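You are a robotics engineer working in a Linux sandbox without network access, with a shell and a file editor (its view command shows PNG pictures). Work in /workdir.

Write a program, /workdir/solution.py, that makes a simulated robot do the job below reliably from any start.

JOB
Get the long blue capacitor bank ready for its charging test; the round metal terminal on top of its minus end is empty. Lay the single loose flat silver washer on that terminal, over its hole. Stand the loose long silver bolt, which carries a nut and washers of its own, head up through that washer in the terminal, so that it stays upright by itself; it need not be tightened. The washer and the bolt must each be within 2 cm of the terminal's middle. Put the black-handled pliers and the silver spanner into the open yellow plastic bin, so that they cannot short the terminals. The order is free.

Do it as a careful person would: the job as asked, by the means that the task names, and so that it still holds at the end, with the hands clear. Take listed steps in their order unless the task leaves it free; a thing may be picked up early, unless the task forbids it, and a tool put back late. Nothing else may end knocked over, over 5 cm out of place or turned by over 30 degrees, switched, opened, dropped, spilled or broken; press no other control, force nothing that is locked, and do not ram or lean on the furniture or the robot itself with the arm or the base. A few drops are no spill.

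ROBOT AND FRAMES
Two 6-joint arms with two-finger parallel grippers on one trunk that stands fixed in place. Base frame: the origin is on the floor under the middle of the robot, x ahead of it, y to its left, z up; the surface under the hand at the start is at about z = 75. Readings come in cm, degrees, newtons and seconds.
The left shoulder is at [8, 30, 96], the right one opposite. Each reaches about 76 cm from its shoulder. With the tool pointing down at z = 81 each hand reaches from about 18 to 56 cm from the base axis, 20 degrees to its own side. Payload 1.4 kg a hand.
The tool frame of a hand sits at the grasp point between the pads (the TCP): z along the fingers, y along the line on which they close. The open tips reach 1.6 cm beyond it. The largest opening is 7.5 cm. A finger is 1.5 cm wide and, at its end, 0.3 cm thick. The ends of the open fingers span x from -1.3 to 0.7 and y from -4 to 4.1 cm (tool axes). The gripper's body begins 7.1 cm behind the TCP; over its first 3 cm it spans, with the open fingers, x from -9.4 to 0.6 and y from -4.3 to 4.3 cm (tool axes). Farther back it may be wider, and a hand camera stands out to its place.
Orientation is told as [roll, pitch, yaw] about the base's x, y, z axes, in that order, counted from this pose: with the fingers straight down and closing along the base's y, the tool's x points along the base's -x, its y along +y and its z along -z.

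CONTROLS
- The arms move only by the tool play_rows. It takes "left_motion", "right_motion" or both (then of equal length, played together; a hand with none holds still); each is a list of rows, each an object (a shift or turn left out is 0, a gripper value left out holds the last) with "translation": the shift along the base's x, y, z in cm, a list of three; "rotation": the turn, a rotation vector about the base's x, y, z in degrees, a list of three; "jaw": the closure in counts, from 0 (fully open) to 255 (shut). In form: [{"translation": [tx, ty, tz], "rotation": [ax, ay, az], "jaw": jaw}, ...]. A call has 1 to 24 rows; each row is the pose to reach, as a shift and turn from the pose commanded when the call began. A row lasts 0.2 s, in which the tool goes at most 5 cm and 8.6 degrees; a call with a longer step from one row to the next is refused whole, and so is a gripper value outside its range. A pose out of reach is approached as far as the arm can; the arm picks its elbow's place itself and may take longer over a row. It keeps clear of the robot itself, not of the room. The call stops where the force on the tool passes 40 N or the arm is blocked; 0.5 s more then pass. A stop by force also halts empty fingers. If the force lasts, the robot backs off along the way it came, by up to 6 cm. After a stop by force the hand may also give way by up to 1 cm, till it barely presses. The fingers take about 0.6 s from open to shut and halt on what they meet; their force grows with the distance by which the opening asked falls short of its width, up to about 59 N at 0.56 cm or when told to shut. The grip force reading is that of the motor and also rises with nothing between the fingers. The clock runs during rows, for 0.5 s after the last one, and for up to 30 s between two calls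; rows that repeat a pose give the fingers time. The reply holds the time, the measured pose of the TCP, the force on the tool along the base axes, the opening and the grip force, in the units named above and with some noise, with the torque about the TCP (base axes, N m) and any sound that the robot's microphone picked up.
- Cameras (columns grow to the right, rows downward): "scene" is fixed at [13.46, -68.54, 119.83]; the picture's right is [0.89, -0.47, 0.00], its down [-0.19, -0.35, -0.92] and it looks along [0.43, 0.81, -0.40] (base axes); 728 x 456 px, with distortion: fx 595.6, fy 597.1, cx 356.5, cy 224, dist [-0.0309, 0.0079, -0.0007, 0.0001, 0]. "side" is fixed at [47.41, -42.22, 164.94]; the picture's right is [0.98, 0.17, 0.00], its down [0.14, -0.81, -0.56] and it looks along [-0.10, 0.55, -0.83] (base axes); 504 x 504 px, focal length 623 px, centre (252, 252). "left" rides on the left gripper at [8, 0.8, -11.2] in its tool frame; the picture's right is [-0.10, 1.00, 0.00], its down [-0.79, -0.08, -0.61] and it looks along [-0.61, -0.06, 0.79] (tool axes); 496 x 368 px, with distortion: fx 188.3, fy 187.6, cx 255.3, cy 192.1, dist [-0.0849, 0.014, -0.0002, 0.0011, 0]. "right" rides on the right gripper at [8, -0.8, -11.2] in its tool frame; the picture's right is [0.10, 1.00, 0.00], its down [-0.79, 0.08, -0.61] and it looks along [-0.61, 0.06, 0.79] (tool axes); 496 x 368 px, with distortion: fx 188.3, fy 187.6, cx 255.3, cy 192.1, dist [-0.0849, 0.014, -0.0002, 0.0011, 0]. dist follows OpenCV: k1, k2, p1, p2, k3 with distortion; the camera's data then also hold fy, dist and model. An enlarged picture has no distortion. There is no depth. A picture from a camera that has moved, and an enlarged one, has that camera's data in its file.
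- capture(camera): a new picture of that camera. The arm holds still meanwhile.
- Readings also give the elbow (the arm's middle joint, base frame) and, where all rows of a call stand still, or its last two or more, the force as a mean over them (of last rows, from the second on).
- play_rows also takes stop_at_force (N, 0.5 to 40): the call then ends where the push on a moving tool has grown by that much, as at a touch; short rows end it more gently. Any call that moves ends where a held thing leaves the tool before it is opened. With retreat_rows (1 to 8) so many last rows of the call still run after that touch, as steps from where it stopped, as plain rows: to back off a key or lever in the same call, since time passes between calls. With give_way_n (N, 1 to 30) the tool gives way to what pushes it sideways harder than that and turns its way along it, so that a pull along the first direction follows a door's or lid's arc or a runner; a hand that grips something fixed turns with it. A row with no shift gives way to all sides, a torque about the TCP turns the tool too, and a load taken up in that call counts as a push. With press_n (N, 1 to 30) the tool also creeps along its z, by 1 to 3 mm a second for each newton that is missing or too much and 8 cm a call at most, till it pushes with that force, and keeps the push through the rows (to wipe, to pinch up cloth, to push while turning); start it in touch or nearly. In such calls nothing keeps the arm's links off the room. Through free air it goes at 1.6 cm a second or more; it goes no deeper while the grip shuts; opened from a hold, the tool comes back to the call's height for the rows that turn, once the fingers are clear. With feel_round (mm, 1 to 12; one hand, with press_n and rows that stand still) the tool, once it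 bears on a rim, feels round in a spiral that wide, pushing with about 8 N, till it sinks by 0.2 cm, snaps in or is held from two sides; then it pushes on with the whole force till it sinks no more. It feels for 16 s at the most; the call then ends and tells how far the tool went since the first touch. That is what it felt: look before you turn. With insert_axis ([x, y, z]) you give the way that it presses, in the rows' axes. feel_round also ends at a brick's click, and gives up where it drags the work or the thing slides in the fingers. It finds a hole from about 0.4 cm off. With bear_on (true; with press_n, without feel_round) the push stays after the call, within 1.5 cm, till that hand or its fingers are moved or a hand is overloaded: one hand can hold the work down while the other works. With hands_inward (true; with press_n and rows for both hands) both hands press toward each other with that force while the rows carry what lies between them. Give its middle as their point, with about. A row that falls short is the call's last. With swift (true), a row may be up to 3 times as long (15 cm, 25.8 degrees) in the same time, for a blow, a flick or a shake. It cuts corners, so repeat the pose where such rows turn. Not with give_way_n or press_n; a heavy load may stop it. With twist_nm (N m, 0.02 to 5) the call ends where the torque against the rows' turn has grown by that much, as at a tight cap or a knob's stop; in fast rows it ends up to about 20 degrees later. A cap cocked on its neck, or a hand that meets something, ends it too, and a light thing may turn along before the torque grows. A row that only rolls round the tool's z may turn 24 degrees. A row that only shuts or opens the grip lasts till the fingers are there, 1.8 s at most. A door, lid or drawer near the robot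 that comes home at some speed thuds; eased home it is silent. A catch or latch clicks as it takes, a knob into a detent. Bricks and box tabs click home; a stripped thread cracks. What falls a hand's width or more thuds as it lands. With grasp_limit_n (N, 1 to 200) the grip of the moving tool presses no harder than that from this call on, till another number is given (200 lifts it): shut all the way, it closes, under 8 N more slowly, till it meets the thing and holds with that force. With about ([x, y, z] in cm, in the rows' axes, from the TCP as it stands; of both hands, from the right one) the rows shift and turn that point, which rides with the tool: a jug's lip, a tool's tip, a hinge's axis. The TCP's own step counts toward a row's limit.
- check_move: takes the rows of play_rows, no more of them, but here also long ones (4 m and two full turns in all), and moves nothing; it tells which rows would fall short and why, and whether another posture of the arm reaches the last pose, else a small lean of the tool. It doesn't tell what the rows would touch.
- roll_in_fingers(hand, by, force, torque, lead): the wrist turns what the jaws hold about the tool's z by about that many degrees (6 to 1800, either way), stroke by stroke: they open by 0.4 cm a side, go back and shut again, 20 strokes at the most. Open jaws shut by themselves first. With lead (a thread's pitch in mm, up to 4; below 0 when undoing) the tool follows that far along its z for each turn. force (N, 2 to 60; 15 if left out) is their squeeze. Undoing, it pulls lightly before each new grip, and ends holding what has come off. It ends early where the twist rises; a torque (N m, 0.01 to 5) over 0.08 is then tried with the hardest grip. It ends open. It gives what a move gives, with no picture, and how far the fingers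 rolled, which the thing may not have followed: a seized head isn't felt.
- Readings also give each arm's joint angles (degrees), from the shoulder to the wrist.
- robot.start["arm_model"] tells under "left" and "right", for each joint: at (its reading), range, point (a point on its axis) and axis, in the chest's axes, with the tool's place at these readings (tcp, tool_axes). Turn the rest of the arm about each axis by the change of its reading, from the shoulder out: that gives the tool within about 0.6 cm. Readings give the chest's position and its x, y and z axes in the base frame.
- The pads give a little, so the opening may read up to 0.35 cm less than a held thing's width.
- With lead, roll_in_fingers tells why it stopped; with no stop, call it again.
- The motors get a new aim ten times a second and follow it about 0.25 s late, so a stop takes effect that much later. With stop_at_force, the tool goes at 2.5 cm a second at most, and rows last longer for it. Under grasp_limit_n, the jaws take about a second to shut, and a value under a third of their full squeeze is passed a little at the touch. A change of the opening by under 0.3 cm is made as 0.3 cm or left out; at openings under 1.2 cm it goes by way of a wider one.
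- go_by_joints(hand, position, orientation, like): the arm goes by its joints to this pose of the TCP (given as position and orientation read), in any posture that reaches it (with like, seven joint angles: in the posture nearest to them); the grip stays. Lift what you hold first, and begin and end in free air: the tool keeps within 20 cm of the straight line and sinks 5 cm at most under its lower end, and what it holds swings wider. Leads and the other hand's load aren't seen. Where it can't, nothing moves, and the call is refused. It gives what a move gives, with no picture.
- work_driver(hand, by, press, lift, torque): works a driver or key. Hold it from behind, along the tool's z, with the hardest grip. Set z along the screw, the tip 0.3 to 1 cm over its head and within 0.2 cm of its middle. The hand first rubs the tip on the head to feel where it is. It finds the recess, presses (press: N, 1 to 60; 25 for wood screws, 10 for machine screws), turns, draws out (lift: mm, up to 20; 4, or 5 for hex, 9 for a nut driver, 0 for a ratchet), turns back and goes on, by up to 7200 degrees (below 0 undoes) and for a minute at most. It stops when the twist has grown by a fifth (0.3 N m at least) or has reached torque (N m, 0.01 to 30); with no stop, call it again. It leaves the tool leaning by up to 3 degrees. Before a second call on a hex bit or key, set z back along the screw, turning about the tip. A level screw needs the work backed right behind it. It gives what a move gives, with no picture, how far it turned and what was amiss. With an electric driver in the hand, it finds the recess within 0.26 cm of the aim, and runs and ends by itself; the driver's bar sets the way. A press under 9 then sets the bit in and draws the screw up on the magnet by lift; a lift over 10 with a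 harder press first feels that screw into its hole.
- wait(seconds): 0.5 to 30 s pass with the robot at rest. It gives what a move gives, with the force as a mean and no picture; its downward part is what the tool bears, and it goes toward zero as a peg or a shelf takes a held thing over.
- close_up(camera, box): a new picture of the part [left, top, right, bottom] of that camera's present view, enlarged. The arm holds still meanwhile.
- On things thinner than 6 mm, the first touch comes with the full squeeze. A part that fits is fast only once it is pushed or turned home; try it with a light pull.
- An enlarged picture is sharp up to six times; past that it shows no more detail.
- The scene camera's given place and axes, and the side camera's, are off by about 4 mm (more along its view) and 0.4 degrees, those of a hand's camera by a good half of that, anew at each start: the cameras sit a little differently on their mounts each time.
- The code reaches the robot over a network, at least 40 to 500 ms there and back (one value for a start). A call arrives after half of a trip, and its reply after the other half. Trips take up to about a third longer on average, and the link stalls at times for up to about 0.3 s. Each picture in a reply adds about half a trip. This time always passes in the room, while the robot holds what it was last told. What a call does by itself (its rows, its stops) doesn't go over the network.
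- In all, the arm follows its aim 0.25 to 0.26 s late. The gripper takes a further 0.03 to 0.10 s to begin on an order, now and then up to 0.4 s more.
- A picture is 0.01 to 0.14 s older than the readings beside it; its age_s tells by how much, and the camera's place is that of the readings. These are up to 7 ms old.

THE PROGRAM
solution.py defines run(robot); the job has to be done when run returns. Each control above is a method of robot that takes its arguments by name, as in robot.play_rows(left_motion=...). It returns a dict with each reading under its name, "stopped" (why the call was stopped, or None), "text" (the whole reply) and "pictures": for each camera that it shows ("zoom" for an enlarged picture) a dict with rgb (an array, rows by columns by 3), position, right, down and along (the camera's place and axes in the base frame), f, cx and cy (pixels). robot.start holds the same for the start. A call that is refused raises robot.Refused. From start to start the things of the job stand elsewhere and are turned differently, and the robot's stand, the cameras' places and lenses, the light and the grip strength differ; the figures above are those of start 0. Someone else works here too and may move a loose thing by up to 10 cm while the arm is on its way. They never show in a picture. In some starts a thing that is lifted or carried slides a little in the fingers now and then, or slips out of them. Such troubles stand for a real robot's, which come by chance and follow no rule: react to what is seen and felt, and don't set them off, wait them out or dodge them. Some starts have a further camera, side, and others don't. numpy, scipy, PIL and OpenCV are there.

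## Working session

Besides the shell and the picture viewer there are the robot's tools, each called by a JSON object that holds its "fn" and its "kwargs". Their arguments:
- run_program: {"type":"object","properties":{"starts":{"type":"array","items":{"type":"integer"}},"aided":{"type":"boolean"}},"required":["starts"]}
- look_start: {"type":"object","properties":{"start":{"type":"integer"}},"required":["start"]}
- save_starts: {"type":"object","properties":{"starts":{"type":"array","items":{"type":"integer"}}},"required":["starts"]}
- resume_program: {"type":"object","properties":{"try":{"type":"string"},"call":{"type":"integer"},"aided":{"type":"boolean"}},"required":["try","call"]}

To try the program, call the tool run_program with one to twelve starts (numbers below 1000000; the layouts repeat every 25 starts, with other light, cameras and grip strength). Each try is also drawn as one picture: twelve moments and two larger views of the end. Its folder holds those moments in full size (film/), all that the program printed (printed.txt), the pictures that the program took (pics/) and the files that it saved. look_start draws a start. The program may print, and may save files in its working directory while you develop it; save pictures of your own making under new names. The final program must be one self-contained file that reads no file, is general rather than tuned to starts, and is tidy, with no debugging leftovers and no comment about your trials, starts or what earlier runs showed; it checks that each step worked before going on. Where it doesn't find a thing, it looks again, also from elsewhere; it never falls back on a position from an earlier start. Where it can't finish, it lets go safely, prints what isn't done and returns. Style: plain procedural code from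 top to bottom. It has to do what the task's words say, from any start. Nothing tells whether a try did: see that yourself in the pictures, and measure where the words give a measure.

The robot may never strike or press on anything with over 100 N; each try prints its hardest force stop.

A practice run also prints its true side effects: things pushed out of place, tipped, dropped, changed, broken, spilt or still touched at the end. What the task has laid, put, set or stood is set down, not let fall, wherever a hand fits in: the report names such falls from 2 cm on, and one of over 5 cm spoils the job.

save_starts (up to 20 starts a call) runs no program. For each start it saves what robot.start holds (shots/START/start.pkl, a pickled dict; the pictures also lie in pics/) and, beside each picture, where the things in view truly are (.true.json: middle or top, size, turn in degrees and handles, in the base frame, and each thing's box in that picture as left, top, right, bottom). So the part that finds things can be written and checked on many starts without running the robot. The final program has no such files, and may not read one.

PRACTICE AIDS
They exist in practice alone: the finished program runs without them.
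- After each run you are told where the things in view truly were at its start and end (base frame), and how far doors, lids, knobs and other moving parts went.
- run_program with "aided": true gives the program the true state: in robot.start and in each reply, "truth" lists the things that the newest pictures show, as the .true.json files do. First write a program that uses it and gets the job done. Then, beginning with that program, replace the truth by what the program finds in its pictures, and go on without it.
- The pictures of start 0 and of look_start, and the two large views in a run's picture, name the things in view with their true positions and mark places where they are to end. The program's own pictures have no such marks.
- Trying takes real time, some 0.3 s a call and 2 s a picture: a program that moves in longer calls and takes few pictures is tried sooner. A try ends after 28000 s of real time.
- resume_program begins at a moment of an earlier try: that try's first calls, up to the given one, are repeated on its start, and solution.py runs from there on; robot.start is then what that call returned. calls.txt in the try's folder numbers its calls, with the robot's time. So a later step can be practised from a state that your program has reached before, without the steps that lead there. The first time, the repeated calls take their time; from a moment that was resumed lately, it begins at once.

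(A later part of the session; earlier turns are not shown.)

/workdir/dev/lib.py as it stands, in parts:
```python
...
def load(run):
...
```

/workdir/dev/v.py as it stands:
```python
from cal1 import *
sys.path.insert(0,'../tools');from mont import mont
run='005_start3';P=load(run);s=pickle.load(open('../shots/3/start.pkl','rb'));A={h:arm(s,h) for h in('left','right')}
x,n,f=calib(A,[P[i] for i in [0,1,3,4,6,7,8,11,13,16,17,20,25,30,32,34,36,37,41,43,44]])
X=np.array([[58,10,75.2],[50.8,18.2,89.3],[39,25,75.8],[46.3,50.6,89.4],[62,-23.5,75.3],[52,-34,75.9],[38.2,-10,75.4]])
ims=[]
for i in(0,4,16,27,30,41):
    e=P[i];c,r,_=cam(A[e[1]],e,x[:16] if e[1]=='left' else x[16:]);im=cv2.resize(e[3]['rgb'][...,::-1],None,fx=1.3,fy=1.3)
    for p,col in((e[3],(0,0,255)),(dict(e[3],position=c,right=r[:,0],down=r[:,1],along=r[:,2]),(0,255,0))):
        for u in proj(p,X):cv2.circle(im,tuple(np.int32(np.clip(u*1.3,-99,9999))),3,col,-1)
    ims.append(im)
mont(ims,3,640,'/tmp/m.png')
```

```bash
cd /workdir; cat dev/dbg.py dev/h.py dev/e7.py dev/lib.py tools/v.py layouts.py
```

```text
import pickle,os
LOG=[];TAG=[''];CALLS=[0];FITS=[]
_look=look
def look(hand,target=None,radius=0.0,tag=None):
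    v=_look(hand,target,radius);v.tag=tag or TAG[0];v.target=target;v.fits=[];v.call=CALLS[0];v.truth=TRUTH[0];LOG.append(v);return v
_fit=fit_outline
def fit_outline(views,outline,start,spread,masked=True):
    x,q=_fit(views,outline,start,spread,masked)
    for v in views:
        if hasattr(v,'fits'):v.fits.append((outline.__name__,x,q,project(v,outline(x,v).mean(1))))
    return x,q
TRUTH=[None]
class Counted:
    def __init__(s,r):s.r=r;s.start=r.start;s.Refused=r.Refused
    def __getattr__(s,k):
        f=getattr(s.r,k)
        def g(**a):
            CALLS[0]+=1;o=f(**a)
            if o.get('truth'):TRUTH[0]=o['truth']
            if o.get('stopped') or 'hear' in o.get('text','') :print('   call',CALLS[0],k,'stopped:',o.get('stopped'))
            return o
        return g
def truth(robot,name):
    for t in (TRUTH[0] or [])+robot.start.get('truth',[]):
        if t['name']==name:return t
def bare(h):return SimpleNamespace(**{k:x for k,x in vars(h).items() if k not in('robot','reading')})
def save(robot,**extra):
    out=[]
    for v in LOG:
        d=dict(vars(v));h=d.pop('hand');d['hand']=bare(h) if h else None
        out.append(SimpleNamespace(**d))
    pickle.dump(dict(views=out,truth=robot.start.get('truth'),**extra),open('log.pkl','wb'))
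def checkpoint(name,hands,**state):
    print('checkpoint',name,'call',CALLS[0]);pickle.dump(([bare(h) for h in hands],state,CALLS[0]),open(name+'.pkl','wb'))
def restore(robot,path):
    hands,state,CALLS[0]=pickle.load(open(path,'rb'))
    r=robot.wait(seconds=.5)
    for h in hands:h.robot=robot;h.reading=r
    return hands,state
np.set_printoptions(precision=2,suppress=True,linewidth=200)
def tip_pose(point,R,tip=TIP):return (np.array(point,float)-R@tip,R)
def tip_now(h):
    p,R=tool_pose(h);return p+R@TIP
def see(h,outline,start,spread,radius,centre=None):
    v=look(h,np.array(start[:3]) if centre is None else centre,radius);return fit_outline([v],outline,start,spread)
def run(robot):
    robot=Counted(robot)
    try:go(robot)
    finally:save(robot)
def state(robot):
    return ' '.join(str(x) for x in(truth(robot,'minus terminal bolt')['centre'],truth(robot,'minus terminal bolt')['tilt'],truth(robot,'washer')['centre'],truth(robot,'supercapacitor bank')['centre']))
def in_hand(L,held,T):
    v=look(L,tool_pose(L)[0]-5*UP,5);p,Q=v.tool;a=Q@held[1]
    b,q=fit_outline([v],bolt_outline,np.r_[p+Q@held[0],a[:2]/a[2],bearing(-Q[:,0])+30],[.15,.15,.1,.03,.03,4])
    held=(Q.T@(b[:3]-p),Q.T@tilted(b[3:5]));print('   held',*held,b[3:5],round(q,2),opening(L),'tip-T',b[:3]-T,state(L.robot));return held
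def go(robot):
    L=make_hand(robot,'left')
    move(L,(L.tcp+[0,0,6],L.tool),(np.array([L.tcp[0]-3,L.tcp[1],100]),attitude(0,8)))
    TAG[0]='survey';views=survey(L);print(calibrate([L],views),L.offsets,L.sag,L.mount_shift)
    W=np.array(truth(robot,'washer')['centre']);B=np.array(truth(robot,'minus terminal bolt')['centre']);T=W+[-7.2,8.2,14.2];B[2]=75
    ok=lambda X,y,p:reach_margin(L,tip_pose(X,attitude(y,p)))>5
    pitch=next(p for p in range(11,50,3) if all(ok(X,-10,p) for X in(W,W+8*UP,T,T+4*UP)));print('pitch',pitch)
    R=attitude(-10,pitch);Rh=attitude(-10,max(pitch,30)+8);H=heading(-10)
    TAG[0]='term';set_jaw(L,3.3)
    move(L,tip_pose(T+[-4,-3,9],Rh),tip_pose(T+4*UP,R))
    t,q=see(L,terminal_outline,np.r_[T,0,0],[.5,.5,.4,.01,.01],3);print('term',t[:3]-T,t[3:],q);T=t[:3]
    TAG[0]='washer'
    move(L,tip_pose(np.r_[W[:2]-[3,0],T[2]+4],Rh),tip_pose(W+8*UP,R))
    w,q=see(L,washer_outline,np.r_[W+.15*UP,0,0],[.5,.5,.4,.01,.01],3);print('washer',w[:3]-W,q)
    for d in(2,.2):
        goal=tip_pose(w[:3]+d*UP-.25*H,R);move(L,goal,step=1);left=settle(L,goal,TIP,tries=4)
        w,q=see(L,washer_outline,w,[.15,.15,.15,.01,.01],2.5);print(d,'left',left,'washer',w[:3]-W,round(q,2),'tip-w',tip_now(L)-w[:3])
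    move(L,tip_pose(w[:3]-2*UP-.25*H,R),step=.3)
    w,q=see(L,washer_outline,w,[.15,.15,.15,.01,.01],2.5);print('down',round(q,2),'tip-w',tip_now(L)-w[:3],L.reading['left_ft_force'])
    print('width',set_jaw(L,0,5),set_jaw(L,0,12),L.reading['left_gripper_force'])
    w,q=see(L,washer_outline,w,[.25,.25,.15,.03,.03],2.5);print('washer',w[:3]-W,w[3:],round(q,2),'tip-w',tip_now(L)-w[:3])
    p,Q=tool_pose(L);held=Q.T@(w[:3]-p);print(held)
    move(L,(p+3*UP,Q),step=1);move(L,tip_pose(W+8*UP,R));p,Q=tool_pose(L)
    w,q=see(L,washer_outline,np.r_[p+Q@held,0,0],[.15,.15,.15,.05,.05],2.5);p,Q=tool_pose(L);held=Q.T@(w[:3]-p);print('held',held,w[3:],q,opening(L))
    move(L,tip_pose(np.r_[W[:2]-[3,0],T[2]+4],Rh),tip_pose(T+4*UP,R));TAG[0]='place'
    for d in(3,1.8):
        goal=tip_pose(T+(d+.25)*UP,R,held);move(L,goal,step=1);left=settle(L,goal,held,tries=2)
        v=look(L,T+d/2*UP,3);t,q=fit_outline([v],terminal_outline,np.r_[T,0,0],[.15,.15,.15,.01,.01]);p,Q=v.tool
        w,q2=fit_outline([v],washer_outline,np.r_[p+Q@held,0,0],[.1,.1,.1,.05,.05]);held=Q.T@(w[:3]-p)
        print(d,left,'term',t[:3]-T,round(q,2),'held',held,w[3:],round(q2,2))
        if q>.5:T=t[:3]
    for d in(.3,.05):
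        goal=tip_pose(T+(d+.25)*UP,R,held);move(L,goal,step=.5);left=settle(L,goal,held,tries=6);print(d,left)
    look(L,T,2.5);set_jaw(L,3.3)
    w,q=see(L,washer_outline,np.r_[T+.25*UP,0,0],[.2,.2,.15,.03,.03],2.5);print('laid',w[:3]-T,w[3:],q)
    p,Q=tool_pose(L);move(L,(p+4*UP,Q),step=1)
    w,q=see(L,washer_outline,np.r_[T+.25*UP,0,0],[.2,.2,.15,.03,.03],2.5);print('laid',w[:3]-T,w[3:],q)
    checkpoint('laid',[L],T=T,w=w,B=B,pitch=pitch)
    TAG[0]='bolt'
    pitch=next(p for p in range(11,50,3) if all(ok(X,-10,p) for X in(T+6*UP,T+10*UP)));print('pitch',pitch)
    move(L,tip_pose(T+[-3,0,8],Rh),tip_pose(B+22*UP,attitude(-40,pitch)),tip_pose(B+13*UP,attitude(-50,pitch)))
    b,q=see(L,bolt_outline,np.r_[B,0,0,0],[.4,.4,.25,.015,.015,20],4.5,B+4*UP);print('bolt',b[:3]-B,b[3:],q)
    yaw=(b[5]+30+80)%60-80;print('yaw',yaw);Rb=attitude(yaw,pitch)
    for d in(9,7.4,6.35):
        goal=tip_pose(b[:3]+d*tilted(b[3:5])-.4*heading(yaw),Rb);move(L,goal,step=1);left=settle(L,goal,TIP,tries=2 if d>8 else 6)
        b,q=see(L,bolt_outline,b,[.15,.15,.15,.01,.01,4],3.5,b[:3]+4*UP);print(d,left,'bolt',b[:3]-B,b[3:],round(q,2),'tip-head',tip_now(L)-b[:3]-6.2*tilted(b[3:5]))
    checkpoint('at_bolt',[L],T=T,w=w,b=b,pitch=pitch)
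    print('width',set_jaw(L,1.9,5),set_jaw(L,0,5),set_jaw(L,0,200),L.reading['left_gripper_force'])
    b,q=see(L,bolt_outline,b,[.15,.15,.15,.03,.03,4],3.5,b[:3]+4*UP);print('bolt',b[:3]-B,b[3:],round(q,2),'tip-head',tip_now(L)-b[:3]-6.2*tilted(b[3:5]))
    def in_hand(held):
        v=look(L,tool_pose(L)[0]-2.5*UP,4);p,Q=v.tool;a=Q@held[1]
        b,q=fit_outline([v],bolt_outline,np.r_[p+Q@held[0],a[:2]/a[2],bearing(-Q[:,0])+30],[.2,.2,.15,.03,.03,4])
        held=(Q.T@(b[:3]-p),Q.T@tilted(b[3:5]));print('held',*held,b[3:5],round(q,2),opening(L));return held
    p,Q=tool_pose(L);held=(Q.T@(b[:3]-p),Q.T@tilted(b[3:5]))
    move(L,(p+3*UP,Q),step=1);held=in_hand(held)
    move(L,tip_pose(np.r_[B[:2],T[2]+10],attitude(-30,pitch)),tip_pose(T+2.8*UP,attitude(-10,pitch),held[0]));held=in_hand(held)
    checkpoint('hover',[L],T=T,w=w,held=held,pitch=pitch)
import sys,pickle,glob,os
sys.path.insert(0,'/workdir/tools')
from mont import mont
src=''.join(open(f).read() for f in sorted(glob.glob('/workdir/src/[a-y]_*.py')))
exec(compile(src,'SRC','exec'))
open('/tmp/SRC.py','w').write(src)
np.set_printoptions(precision=2,suppress=True,linewidth=200)
def load(run):
    d=pickle.load(open(f'/workdir/runs/{run}/log.pkl','rb'))
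    d['T']={t['name']:t for t in (d.get('truth') or [])}
    if run[:3] in('007','008'):
        for v in d['views']: v.centre=v.centre-0.5
    hs={}
    for v in d['views']:
        if v.hand is not None: v.hand=hs.setdefault(v.hand.name,v.hand)
    d['hands']=hs
    return d
RUNS=['007_start1','007_start5','007_start6','008_start3','008_start8','008_start11','008_start14','008_start17']
def tagged(d,tag): return [v for v in d['views'] if v.tag==tag]

def show(ims,cols,w,labels=None,out='/workdir/pics/m.png'):
    ims=[np.ascontiguousarray(i[...,::-1] if i.ndim==3 else np.dstack([i]*3)) for i in ims]
    mont(ims,cols,w,out,labels)
def bright(v,g=0.55): return (255*(v.rgb/255.)**g).astype(np.uint8)
def dots(im,px,col=(255,0,0),r=1):
    for p in np.reshape(px,(-1,2)):
        if abs(p).max()<5000: cv2.circle(im,(int(round(p[0]*16)),int(round(p[1]*16))),int(r*16),col,-1,cv2.LINE_AA,4)
    return im
def cal(r): return pickle.load(open(f'/tmp/{r}.pkl','rb'))
# python3 tools/v.py cols width RUN:tag[,tag][:slice] ...
exec(open('/workdir/dev/lib.py').read())
cols,w=int(sys.argv[1]),int(sys.argv[2]);ims=[];lab=[]
for a in sys.argv[3:]:
    run,tags,*sl=a.split(':',2);d=load(run)
    vs=[v for v in d['views'] if v.tag in tags.split(',')]
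    if sl: vs=eval('vs['+sl[0]+']')
    for v in vs:
        im=bright(v,.7)
        for k,f in enumerate(v.fits): dots(im,f[3][::2],[(255,0,0),(0,255,0),(255,0,255)][k%3],.9)
        ims.append(im);lab.append(f"{run[4:]} {v.tag} {v.call} "+' '.join('%.2f'%f[2] for f in v.fits))
show(ims,cols,w,lab)
import json,glob,pickle
for s in range(25):
    T={}
    for f in glob.glob(f'shots/{s}/pics/*.true.json'):
        for t in json.load(open(f))['things']: T[t['name']]=t
    d=pickle.load(open(f'shots/{s}/start.pkl','rb'))
    def g(n):
        t=T.get(n)
        if not t: return '-'
        return '%5.1f %5.1f %4.1f y%4d t%d'%(*t['centre'],t['yaw'],t['tilt'])
    print(s,'side' if 'side' in d['pictures'] else '    ','|W',g('washer'),'|B',g('supercapacitor bank'),'|b',g('minus terminal bolt'),'|P',g('pliers'),'|S',g('spanner'),'|bin',g('parts bin'))
print()
for s in range(25):
    T={}
    for f in glob.glob(f'shots/{s}/pics/*.true.json'):
        for t in json.load(open(f))['things']: T[t['name']]=t
    d=pickle.load(open(f'shots/{s}/start.pkl','rb'))
    print(s,d['left_position'],d['right_position'],d['chest position'],d['pictures']['scene']['position'],d['pictures']['scene']['f'],d['pictures']['left']['f'],d['pictures']['left']['rgb'].shape,[T[n]['size'] for n in ['washer','supercapacitor bank','minus terminal bolt','pliers','spanner','parts bin']], T['washer']['foot_top_z'],len(T))
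```

```bash
cd /workdir; python3 layouts.py; ls /tmp/*.pkl; cat dev/recal.py; cat dev/e11.py
```

```text
0 side |W  53.0  10.0 75.1 y -90 t0 |B  43.5  34.9 82.1 y -82 t0 |b  34.0  25.0 78.4 y -90 t0 |P  38.8  10.1 75.6 y  81 t0 |S  36.0  -9.0 75.4 y -90 t1 |bin  53.9  -8.2 81.2 y  91 t0
1 side |W  48.0   5.0 75.1 y -90 t0 |B  38.5  29.9 82.1 y -82 t0 |b  29.0  20.0 78.4 y -90 t0 |P  33.8   5.1 75.6 y  81 t0 |S  28.6 -18.1 75.4 y  84 t1 |bin  48.0 -17.0 81.2 y -90 t0
2 side |W  53.0   0.0 75.1 y -90 t0 |B  43.5  24.9 82.1 y -82 t0 |b  34.0  15.0 78.4 y -90 t0 |P  38.8   0.1 75.6 y  81 t0 |S  33.0 -19.7 75.4 y  85 t1 |bin  53.0 -22.0 81.2 y -90 t0
3 side |W  58.0  10.0 75.1 y -90 t0 |B  48.5  34.9 82.1 y -82 t0 |b  39.0  25.0 78.4 y -90 t0 |P  43.8  10.1 75.6 y  81 t0 |S  38.2 -10.0 75.4 y  83 t1 |bin  58.0 -12.0 81.2 y -90 t0
4 side |W  53.0   0.0 75.1 y -90 t0 |B  43.5  24.9 82.1 y -82 t0 |b  34.0  15.0 78.4 y -90 t0 |P  38.8   0.1 75.6 y  81 t0 |S  34.3 -20.0 75.4 y  75 t1 |bin  53.0 -22.0 81.2 y -90 t0
5 side |W  48.0  10.0 75.1 y -90 t0 |B  38.5  34.9 82.1 y -82 t0 |b  29.0  25.0 78.4 y -90 t0 |P  33.8  10.1 75.6 y  81 t0 |S  30.0 -14.0 75.4 y -85 t1 |bin  48.0 -12.0 81.2 y -90 t0
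6 side |W  48.0   0.0 75.1 y -90 t0 |B  38.5  24.9 82.1 y -82 t0 |b  29.0  15.0 78.4 y -90 t0 |P  33.8   0.1 75.6 y  81 t0 |S  30.0 -29.9 75.4 y -75 t1 |bin  51.8 -19.4 81.2 y  81 t0
7 side |W  53.0   0.0 75.1 y -90 t0 |B  43.5  24.9 82.1 y -82 t0 |b  34.0  15.0 78.4 y -90 t0 |P  38.8   0.1 75.6 y  81 t0 |S  37.9 -20.6 75.4 y -88 t1 |bin  56.2 -19.5 81.2 y -90 t0
8 side |W  53.0   5.0 75.1 y -90 t0 |B  43.5  29.9 82.1 y -82 t0 |b  34.0  20.0 78.4 y -90 t0 |P  33.7   6.5 75.6 y  90 t1 |S  35.6 -13.2 75.4 y  94 t1 |bin  54.3 -13.2 81.2 y  89 t0
9 side |W  48.0  10.0 75.1 y -90 t0 |B  38.5  34.9 82.1 y -82 t0 |b  29.0  25.0 78.4 y -90 t0 |P  31.4   6.2 75.6 y  76 t0 |S  30.9 -16.2 75.4 y 101 t1 |bin  48.0 -12.0 81.2 y -90 t0
10 side |W  53.0   5.0 75.1 y -90 t0 |B  43.5  29.9 82.1 y -82 t0 |b  34.0  20.0 78.4 y -90 t0 |P  38.8   5.1 75.6 y  81 t0 |S  34.3 -19.6 75.4 y -74 t1 |bin  53.0 -17.0 81.2 y -90 t0
11 side |W  53.0  10.0 75.1 y -90 t0 |B  43.5  34.9 82.1 y -82 t0 |b  34.0  25.0 78.4 y -90 t0 |P  38.8  10.1 75.6 y  81 t0 |S  34.8 -13.2 75.4 y  66 t1 |bin  53.0 -12.0 81.2 y -90 t0
12 side |W  48.0  10.0 75.1 y -90 t0 |B  38.5  34.9 82.1 y -82 t0 |b  29.0  25.0 78.4 y -90 t0 |P  33.8  10.1 75.6 y  81 t0 |S  29.9 -18.2 75.4 y -87 t1 |bin  48.0 -12.0 81.2 y -90 t0
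13 side |W  48.0   5.0 75.1 y -90 t0 |B  38.5  29.9 82.1 y -82 t0 |b  29.0  20.0 78.4 y -90 t0 |P  33.8   5.1 75.6 y  81 t0 |S  29.6 -17.5 75.4 y -88 t1 |bin  46.5 -17.3 81.2 y -92 t0
14 side |W  53.0   5.0 75.1 y -90 t0 |B  43.5  29.9 82.1 y -82 t0 |b  34.0  20.0 78.4 y -90 t0 |P  38.8   5.1 75.6 y  81 t0 |S  36.0 -14.0 75.4 y -90 t1 |bin  52.9 -14.7 81.2 y -96 t0
15 side |W  53.0   5.0 75.1 y -90 t0 |B  43.5  29.9 82.1 y -82 t0 |b  34.0  20.0 78.4 y -90 t0 |P  38.8   5.1 75.6 y  81 t0 |S  35.0 -14.8 75.4 y-111 t1 |bin  53.0 -17.0 81.2 y -90 t0
16 side |W  48.0   5.0 75.1 y -90 t0 |B  38.5  29.9 82.1 y -82 t0 |b  29.0  20.0 78.4 y -90 t0 |P  33.8   5.1 75.6 y  81 t0 |S  29.5 -19.1 75.4 y -94 t1 |bin  48.0 -17.0 81.2 y -90 t0
17 side |W  53.0   5.0 75.1 y -90 t0 |B  43.5  29.9 82.1 y -82 t0 |b  34.0  20.0 78.4 y -90 t0 |P  38.8   5.1 75.6 y  81 t0 |S  33.7 -22.5 75.4 y -82 t1 |bin  56.3 -15.7 81.2 y  81 t0
18 side |W  53.0   5.0 75.1 y -90 t0 |B  43.5  29.9 82.1 y -82 t0 |b  34.0  20.0 78.4 y -90 t0 |P  38.8   5.1 75.6 y  81 t0 |S  34.5 -20.3 75.4 y  95 t1 |bin  53.0 -17.0 81.2 y -90 t0
19 side |W  48.0  10.0 75.1 y -90 t0 |B  38.5  34.9 82.1 y -82 t0 |b  29.0  25.0 78.4 y -90 t0 |P  33.8  10.1 75.6 y  81 t0 |S  28.9 -12.7 75.4 y-102 t1 |bin  48.0 -12.0 81.2 y -90 t0
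20 side |W  58.0  10.0 75.1 y -90 t0 |B  48.5  34.9 82.1 y -82 t0 |b  39.0  25.0 78.4 y -90 t0 |P  43.8  10.1 75.6 y  81 t0 |S  42.2 -13.7 75.4 y -93 t1 |bin  58.0 -12.0 81.2 y -90 t0
21 side |W  48.0   5.0 75.1 y -90 t0 |B  38.5  29.9 82.1 y -82 t0 |b  29.0  20.0 78.4 y -90 t0 |P  33.8   5.1 75.6 y  81 t0 |S  29.6 -16.2 75.4 y  89 t1 |bin  48.0 -17.0 81.2 y -90 t0
22 side |W  48.0  10.0 75.1 y -90 t0 |B  38.5  34.9 82.1 y -82 t0 |b  29.0  25.0 78.4 y -90 t0 |P  33.8  10.1 75.6 y  81 t0 |S  31.2 -16.8 75.4 y -80 t1 |bin  48.0 -12.0 81.2 y -90 t0
23 side |W  53.0  10.0 75.1 y -90 t0 |B  43.5  34.9 82.1 y -82 t0 |b  34.0  25.0 78.4 y -90 t0 |P  38.8  10.1 75.6 y  81 t0 |S  34.2 -12.2 75.4 y 101 t1 |bin  55.3 -10.9 81.2 y -82 t0
24 side |W  48.0   5.0 75.1 y -90 t0 |B  38.5  29.9 82.1 y -82 t0 |b  29.0  20.0 78.4 y -90 t0 |P  33.8   5.1 75.6 y  81 t0 |S  31.9 -17.4 75.4 y  99 t1 |bin  48.3 -15.0 81.2 y -88 t0

0 [30.68, 29.86, 88.47] [39.69, -29.78, 88.42] [-0.01, -0.01, 95.99] [ 13.46 -68.54 119.83] 595.6 188.3 (368, 496, 3) [[2.4, 2.4, 0.3], [37.4, 6.2, 14.3], [1.8, 1.8, 6.8], [16.4, 4.1, 1.2], [17.4, 3.0, 0.9], [15.0, 23.5, 12.5]] [75.0, 75.3] 16
1 [30.72, 30.01, 88.56] [39.75, -30.19, 88.48] [0.02, -0.01, 96.01] [ 82.72 -56.06 131.27] 490.7 188.3 (368, 496, 3) [[2.4, 2.4, 0.3], [37.4, 6.2, 14.3], [1.8, 1.8, 6.8], [16.4, 4.1, 1.2], [17.4, 3.0, 0.9], [15.0, 23.5, 12.5]] [75.0, 75.3] 16
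2 [30.64, 30.09, 88.5] [39.8, -30.08, 88.46] [-0.02, -0.01, 96.0] [126.82 -67.08 146.49] 595.6 188.3 (368, 496, 3) [[2.4, 2.4, 0.3], [37.4, 6.2, 14.3], [1.8, 1.8, 6.8], [16.4, 4.1, 1.2], [17.4, 3.0, 0.9], [15.0, 23.5, 12.5]] [75.0, 75.3] 16
3 [39.94, 29.99, 89.43] [39.82, -30.1, 88.43] [0.0, 0.0, 96.01] [123.4  -73.46 131.02] 595.6 188.3 (368, 496, 3) [[2.4, 2.4, 0.3], [37.4, 6.2, 14.3], [1.8, 1.8, 6.8], [16.4, 4.1, 1.2], [17.4, 3.0, 0.9], [15.0, 23.5, 12.5]] [75.0, 75.3] 16
4 [30.63, 30.23, 88.52] [39.89, -30.1, 88.44] [0.0, 0.02, 96.0] [105.31 -48.85 121.66] 542.6 188.3 (368, 496, 3) [[2.4, 2.4, 0.3], [37.4, 6.2, 14.3], [1.8, 1.8, 6.8], [16.4, 4.1, 1.2], [17.4, 3.0, 0.9], [15.0, 23.5, 12.5]] [75.0, 75.3] 16
5 [30.53, 29.74, 88.56] [39.7, -30.31, 88.44] [0.01, -0.01, 96.0] [ 84.41 -52.38 128.7 ] 508.2 188.3 (368, 496, 3) [[2.4, 2.4, 0.3], [37.4, 6.2, 14.3], [1.8, 1.8, 6.8], [16.4, 4.1, 1.2], [17.4, 3.0, 0.9], [15.0, 23.5, 12.5]] [75.0, 75.3] 16
6 [30.57, 30.06, 88.6] [39.74, -29.98, 88.58] [-0.01, -0.02, 96.0] [107.25 -46.89 121.72] 560.5 188.3 (368, 496, 3) [[2.4, 2.4, 0.3], [37.4, 6.2, 14.3], [1.8, 1.8, 6.8], [16.4, 4.1, 1.2], [17.4, 3.0, 0.9], [15.0, 23.5, 12.5]] [75.0, 75.3] 16
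7 [30.62, 30.23, 88.41] [39.71, -30.0, 88.3] [-0.01, -0.0, 96.0] [105.22 -88.61 143.76] 595.6 188.3 (368, 496, 3) [[2.4, 2.4, 0.3], [37.4, 6.2, 14.3], [1.8, 1.8, 6.8], [16.4, 4.1, 1.2], [17.4, 3.0, 0.9], [15.0, 23.5, 12.5]] [75.0, 75.3] 16
8 [30.3, 30.0, 88.67] [39.74, -30.13, 88.43] [0.01, 0.0, 96.01] [104.15 -42.84 119.02] 544.8 188.3 (368, 496, 3) [[2.4, 2.4, 0.3], [37.4, 6.2, 14.3], [1.8, 1.8, 6.8], [16.4, 4.1, 1.2], [17.4, 3.0, 0.9], [15.0, 23.5, 12.5]] [75.0, 75.3] 16
9 [30.3, 30.04, 88.86] [39.45, -30.05, 88.54] [0.0, -0.01, 95.99] [113.58 -69.66 141.82] 595.6 188.3 (368, 496, 3) [[2.4, 2.4, 0.3], [37.4, 6.2, 14.3], [1.8, 1.8, 6.8], [16.4, 4.1, 1.2], [17.4, 3.0, 0.9], [15.0, 23.5, 12.5]] [75.0, 75.3] 16
10 [30.69, 30.16, 88.44] [39.37, -30.07, 88.43] [0.0, -0.0, 96.0] [104.95 -46.91 112.79] 578.5 188.3 (368, 496, 3) [[2.4, 2.4, 0.3], [37.4, 6.2, 14.3], [1.8, 1.8, 6.8], [16.4, 4.1, 1.2], [17.4, 3.0, 0.9], [15.0, 23.5, 12.5]] [75.0, 75.3] 16
11 [30.85, 29.71, 88.62] [39.81, -30.05, 88.55] [0.0, 0.0, 95.98] [102.09 -44.72 115.01] 570.1 188.3 (368, 496, 3) [[2.4, 2.4, 0.3], [37.4, 6.2, 14.3], [1.8, 1.8, 6.8], [16.4, 4.1, 1.2], [17.4, 3.0, 0.9], [15.0, 23.5, 12.5]] [75.0, 75.3] 16
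12 [30.74, 29.78, 88.44] [39.94, -30.08, 88.46] [0.02, 0.01, 96.01] [115.28 -74.44 132.8 ] 595.6 188.3 (368, 496, 3) [[2.4, 2.4, 0.3], [37.4, 6.2, 14.3], [1.8, 1.8, 6.8], [16.4, 4.1, 1.2], [17.4, 3.0, 0.9], [15.0, 23.5, 12.5]] [75.0, 75.3] 16
13 [30.64, 30.25, 88.57] [39.71, -30.04, 88.5] [-0.01, -0.0, 95.99] [106.23 -78.24 144.49] 595.6 188.3 (368, 496, 3) [[2.4, 2.4, 0.3], [37.4, 6.2, 14.3], [1.8, 1.8, 6.8], [16.4, 4.1, 1.2], [17.4, 3.0, 0.9], [15.0, 23.5, 12.5]] [75.0, 75.3] 16
14 [30.66, 30.02, 88.46] [39.77, -30.31, 88.43] [-0.01, -0.0, 96.01] [ 46.61  91.78 126.93] 556.3 188.3 (368, 496, 3) [[2.4, 2.4, 0.3], [37.4, 6.2, 14.3], [1.8, 1.8, 6.8], [16.4, 4.1, 1.2], [17.4, 3.0, 0.9], [15.0, 23.5, 12.5]] [75.0, 75.3] 16
15 [30.58, 30.11, 88.46] [39.71, -30.25, 88.43] [-0.0, -0.02, 95.99] [125.63 -71.41 130.89] 595.6 188.3 (368, 496, 3) [[2.4, 2.4, 0.3], [37.4, 6.2, 14.3], [1.8, 1.8, 6.8], [16.4, 4.1, 1.2], [17.4, 3.0, 0.9], [15.0, 23.5, 12.5]] [75.0, 75.3] 16
16 [30.64, 30.0, 88.64] [39.96, -30.01, 88.59] [-0.0, -0.01, 95.99] [112.98 -80.32 127.41] 595.6 188.3 (368, 496, 3) [[2.4, 2.4, 0.3], [37.4, 6.2, 14.3], [1.8, 1.8, 6.8], [16.4, 4.1, 1.2], [17.4, 3.0, 0.9], [15.0, 23.5, 12.5]] [75.0, 75.3] 16
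17 [30.67, 29.98, 88.43] [39.95, -30.26, 88.45] [-0.01, -0.01, 95.99] [122.71 -74.94 140.33] 595.6 188.3 (368, 496, 3) [[2.4, 2.4, 0.3], [37.4, 6.2, 14.3], [1.8, 1.8, 6.8], [16.4, 4.1, 1.2], [17.4, 3.0, 0.9], [15.0, 23.5, 12.5]] [75.0, 75.3] 16
18 [30.69, 30.22, 88.47] [39.79, -30.08, 88.43] [0.01, -0.01, 96.01] [ 92.32 -54.81 126.13] 508.4 188.3 (368, 496, 3) [[2.4, 2.4, 0.3], [37.4, 6.2, 14.3], [1.8, 1.8, 6.8], [16.4, 4.1, 1.2], [17.4, 3.0, 0.9], [15.0, 23.5, 12.5]] [75.0, 75.3] 16
19 [30.59, 30.12, 88.52] [39.83, -30.18, 88.46] [0.0, -0.01, 96.0] [ 98.19 -38.   127.8 ] 526.2 188.3 (368, 496, 3) [[2.4, 2.4, 0.3], [37.4, 6.2, 14.3], [1.8, 1.8, 6.8], [16.4, 4.1, 1.2], [17.4, 3.0, 0.9], [15.0, 23.5, 12.5]] [75.0, 75.3] 16
20 [39.64, 30.05, 88.5] [39.75, -30.0, 88.44] [0.0, 0.0, 96.0] [ 54.3   96.06 119.45] 565.2 188.3 (368, 496, 3) [[2.4, 2.4, 0.3], [37.4, 6.2, 14.3], [1.8, 1.8, 6.8], [16.4, 4.1, 1.2], [17.4, 3.0, 0.9], [15.0, 23.5, 12.5]] [75.0, 75.3] 16
21 [30.81, 30.05, 88.53] [39.74, -30.2, 88.48] [0.0, 0.01, 95.99] [104.25 -40.48 115.26] 582.9 188.3 (368, 496, 3) [[2.4, 2.4, 0.3], [37.4, 6.2, 14.3], [1.8, 1.8, 6.8], [16.4, 4.1, 1.2], [17.4, 3.0, 0.9], [15.0, 23.5, 12.5]] [75.0, 75.3] 16
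22 [30.59, 29.89, 88.57] [39.72, -30.01, 88.46] [0.01, 0.01, 95.99] [ 97.78 -44.93 117.41] 563.0 188.3 (368, 496, 3) [[2.4, 2.4, 0.3], [37.4, 6.2, 14.3], [1.8, 1.8, 6.8], [16.4, 4.1, 1.2], [17.4, 3.0, 0.9], [15.0, 23.5, 12.5]] [75.0, 75.3] 16
23 [30.54, 29.88, 88.56] [39.94, -30.29, 88.43] [-0.01, -0.01, 96.0] [ 49.64  94.41 127.87] 542.8 188.3 (368, 496, 3) [[2.4, 2.4, 0.3], [37.4, 6.2, 14.3], [1.8, 1.8, 6.8], [16.4, 4.1, 1.2], [17.4, 3.0, 0.9], [15.0, 23.5, 12.5]] [75.0, 75.3] 16
24 [30.64, 30.25, 88.55] [39.88, -30.11, 88.48] [-0.0, 0.0, 96.01] [ 95.76 -46.44 124.15] 526.4 188.3 (368, 496, 3) [[2.4, 2.4, 0.3], [37.4, 6.2, 14.3], [1.8, 1.8, 6.8], [16.4, 4.1, 1.2], [17.4, 3.0, 0.9], [15.0, 23.5, 12.5]] [75.0, 75.3] 16
/tmp/007_start1.pkl
/tmp/007_start5.pkl
/tmp/007_start6.pkl
/tmp/008_start11.pkl
/tmp/008_start14.pkl
/tmp/008_start17.pkl
/tmp/008_start3.pkl
/tmp/008_start8.pkl
exec(open('/workdir/dev/lib.py').read())
import time
for r in RUNS:
    d=load(r);t=time.time()
    for n,h in d['hands'].items():
        h.mount_shift=np.zeros(3);h.mount_turn=np.eye(3)
        vs=[v for v in tagged(d,'tips') if v.hand.name==n][:1]
        for v in vs: place_view(v)
        h.mount_shift,q=fit_outline(vs,fingertip_outline,[0,0,0],[.25]*3,False)
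    for v in d['views']:
        if v.hand: place_view(v)
    hs=[d['hands']['left'],d['hands']['right']]
    print(r,calibrate(hs,tagged(d,'survey')),round(time.time()-t))
    for v in d['views']:
        if v.hand: place_view(v)
    for h in hs:print('  ',h.offsets,h.sag,h.mount_shift,turn_vector(h.mount_turn),h.base_shift+pose_error(h,h.home)[0]-h.base_shift)
    pickle.dump(d,open(f'/tmp/{r}.pkl','wb'))
def go(robot):
    R=make_hand(robot,'right');L=make_hand(robot,'left')
    move(R,(R.tcp+[0,0,8],R.tool))
    sc=make_view(robot.start['pictures']['scene'])
    out=[]
    for k,(P,yaw,w) in enumerate((((33,-22,97),-25,3),((33,-22,97),65,3),((33,-22,97),65,7.5))):
        move(R,(np.array(P,float),attitude(yaw,0)));set_jaw(R,w);come_to_rest(R)
        r=robot.capture(camera='scene');v=make_view(r['pictures']['scene']);v.tool=read_pose(R);v.tag='g';v.opening=opening(R);v.fits=[];v.call=0;LOG.append(v)
```

View /workdir/start0/pics/000_side.png

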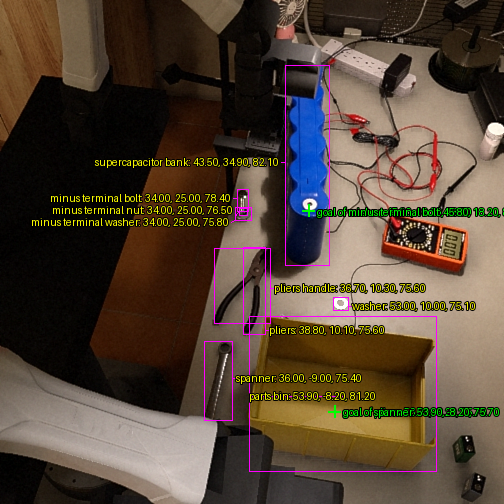

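View /workdir/start0/pics/000_scene.png

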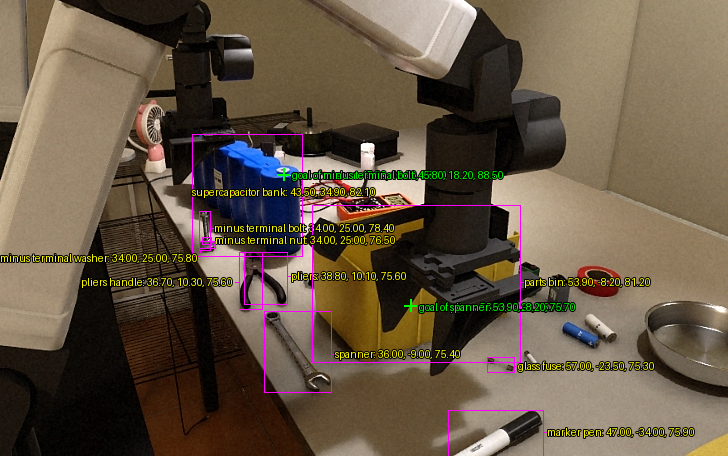

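```bash
cd /workdir; cp -r src src_old1; python3 -c "
import pickle,numpy as np
np.set_printoptions(precision=3,suppress=True,linewidth=200)
for s in (0,3):
  d=pickle.load(open(f'shots/{s}/start.pkl','rb'))
  for n in ('left','right')[:2 if s==0 else 1]:
    m=d['arm_model'][n]
    print(n)
    for k in m: print(k,np.array(m[k]).tolist())
"
```

```text
left
at [0.26, 7.86, 0.0, 118.3, 53.5, 89.94, -0.14]
range [[-148.0, 173.0], [-88.0, 118.0], [0.0, 0.0], [2.0, 175.0], [-88.0, 88.0], [2.0, 178.0], [-118.0, 118.0]]
point [[6.0, 30.0, -4.09], [8.0, 29.99, 0.0], [8.0, 29.99, 0.0], [11.61, 29.97, 26.15], [34.93, 29.86, 16.54], [38.92, 29.85, 9.16], [35.0, 29.86, 5.61]]
axis [[0.0, 0.0, -1.0], [0.0046, 1.0, 0.0], [0.0, 0.0, 0.0], [0.0046, 1.0, 0.0], [0.0046, 1.0, 0.0], [1.0, -0.0046, 0.006], [-0.006, 0.0011, 1.0]]
slides [False, False, False, False, False, False, False]
tcp [30.68, 29.88, -7.52]
tool_axes [[-1.0, 0.007, -0.006], [0.007, 1.0, -0.0011], [0.006, -0.0011, -1.0]]
right
at [0.29, 26.84, 0.0, 93.28, 59.93, 89.72, -0.28]
range [[-148.0, 173.0], [-88.0, 118.0], [0.0, 0.0], [2.0, 175.0], [-88.0, 88.0], [2.0, 178.0], [-118.0, 118.0]]
point [[6.0, -30.0, -4.09], [8.0, -29.99, 0.0], [8.0, -29.99, 0.0], [19.92, -29.93, 23.56], [44.12, -29.81, 16.45], [48.07, -29.79, 9.04], [44.11, -29.79, 5.52]]
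axis [[0.0, 0.0, 1.0], [-0.005, 1.0, 0.0], [0.0, 0.0, 0.0], [-0.005, 1.0, 0.0], [-0.005, 1.0, 0.0], [-1.0, -0.005, 0.001], [-0.0011, 0.005, -1.0]]
slides [False, False, False, False, False, False, False]
tcp [39.7, -29.77, -7.58]
tool_axes [[-1.0, -0.01, 0.001], [-0.01, 0.9999, 0.005], [-0.0011, 0.005, -1.0]]
left
at [0.26, 26.16, 0.0, 91.86, 61.34, 90.42, -0.34]
range [[-148.0, 173.0], [-88.0, 118.0], [0.0, 0.0], [2.0, 175.0], [-88.0, 88.0], [2.0, 178.0], [-118.0, 118.0]]
point [[6.0, 30.0, -4.09], [8.0, 29.99, 0.0], [8.0, 29.99, 0.0], [19.64, 29.94, 23.7], [44.09, 29.83, 17.48], [48.12, 29.81, 10.13], [44.21, 29.86, 6.55]]
axis [[0.0, 0.0, -1.0], [0.0045, 1.0, 0.0], [0.0, 0.0, 0.0], [0.0045, 1.0, 0.0], [0.0045, 1.0, 0.0], [0.9999, -0.0045, 0.0112], [-0.0112, -0.0073, 0.9999]]
slides [False, False, False, False, False, False, False]
tcp [39.96, 30.0, -6.59]
tool_axes [[-0.9999, 0.0104, -0.0111], [0.0103, 0.9999, 0.0075], [0.0112, 0.0073, -0.9999]]
```

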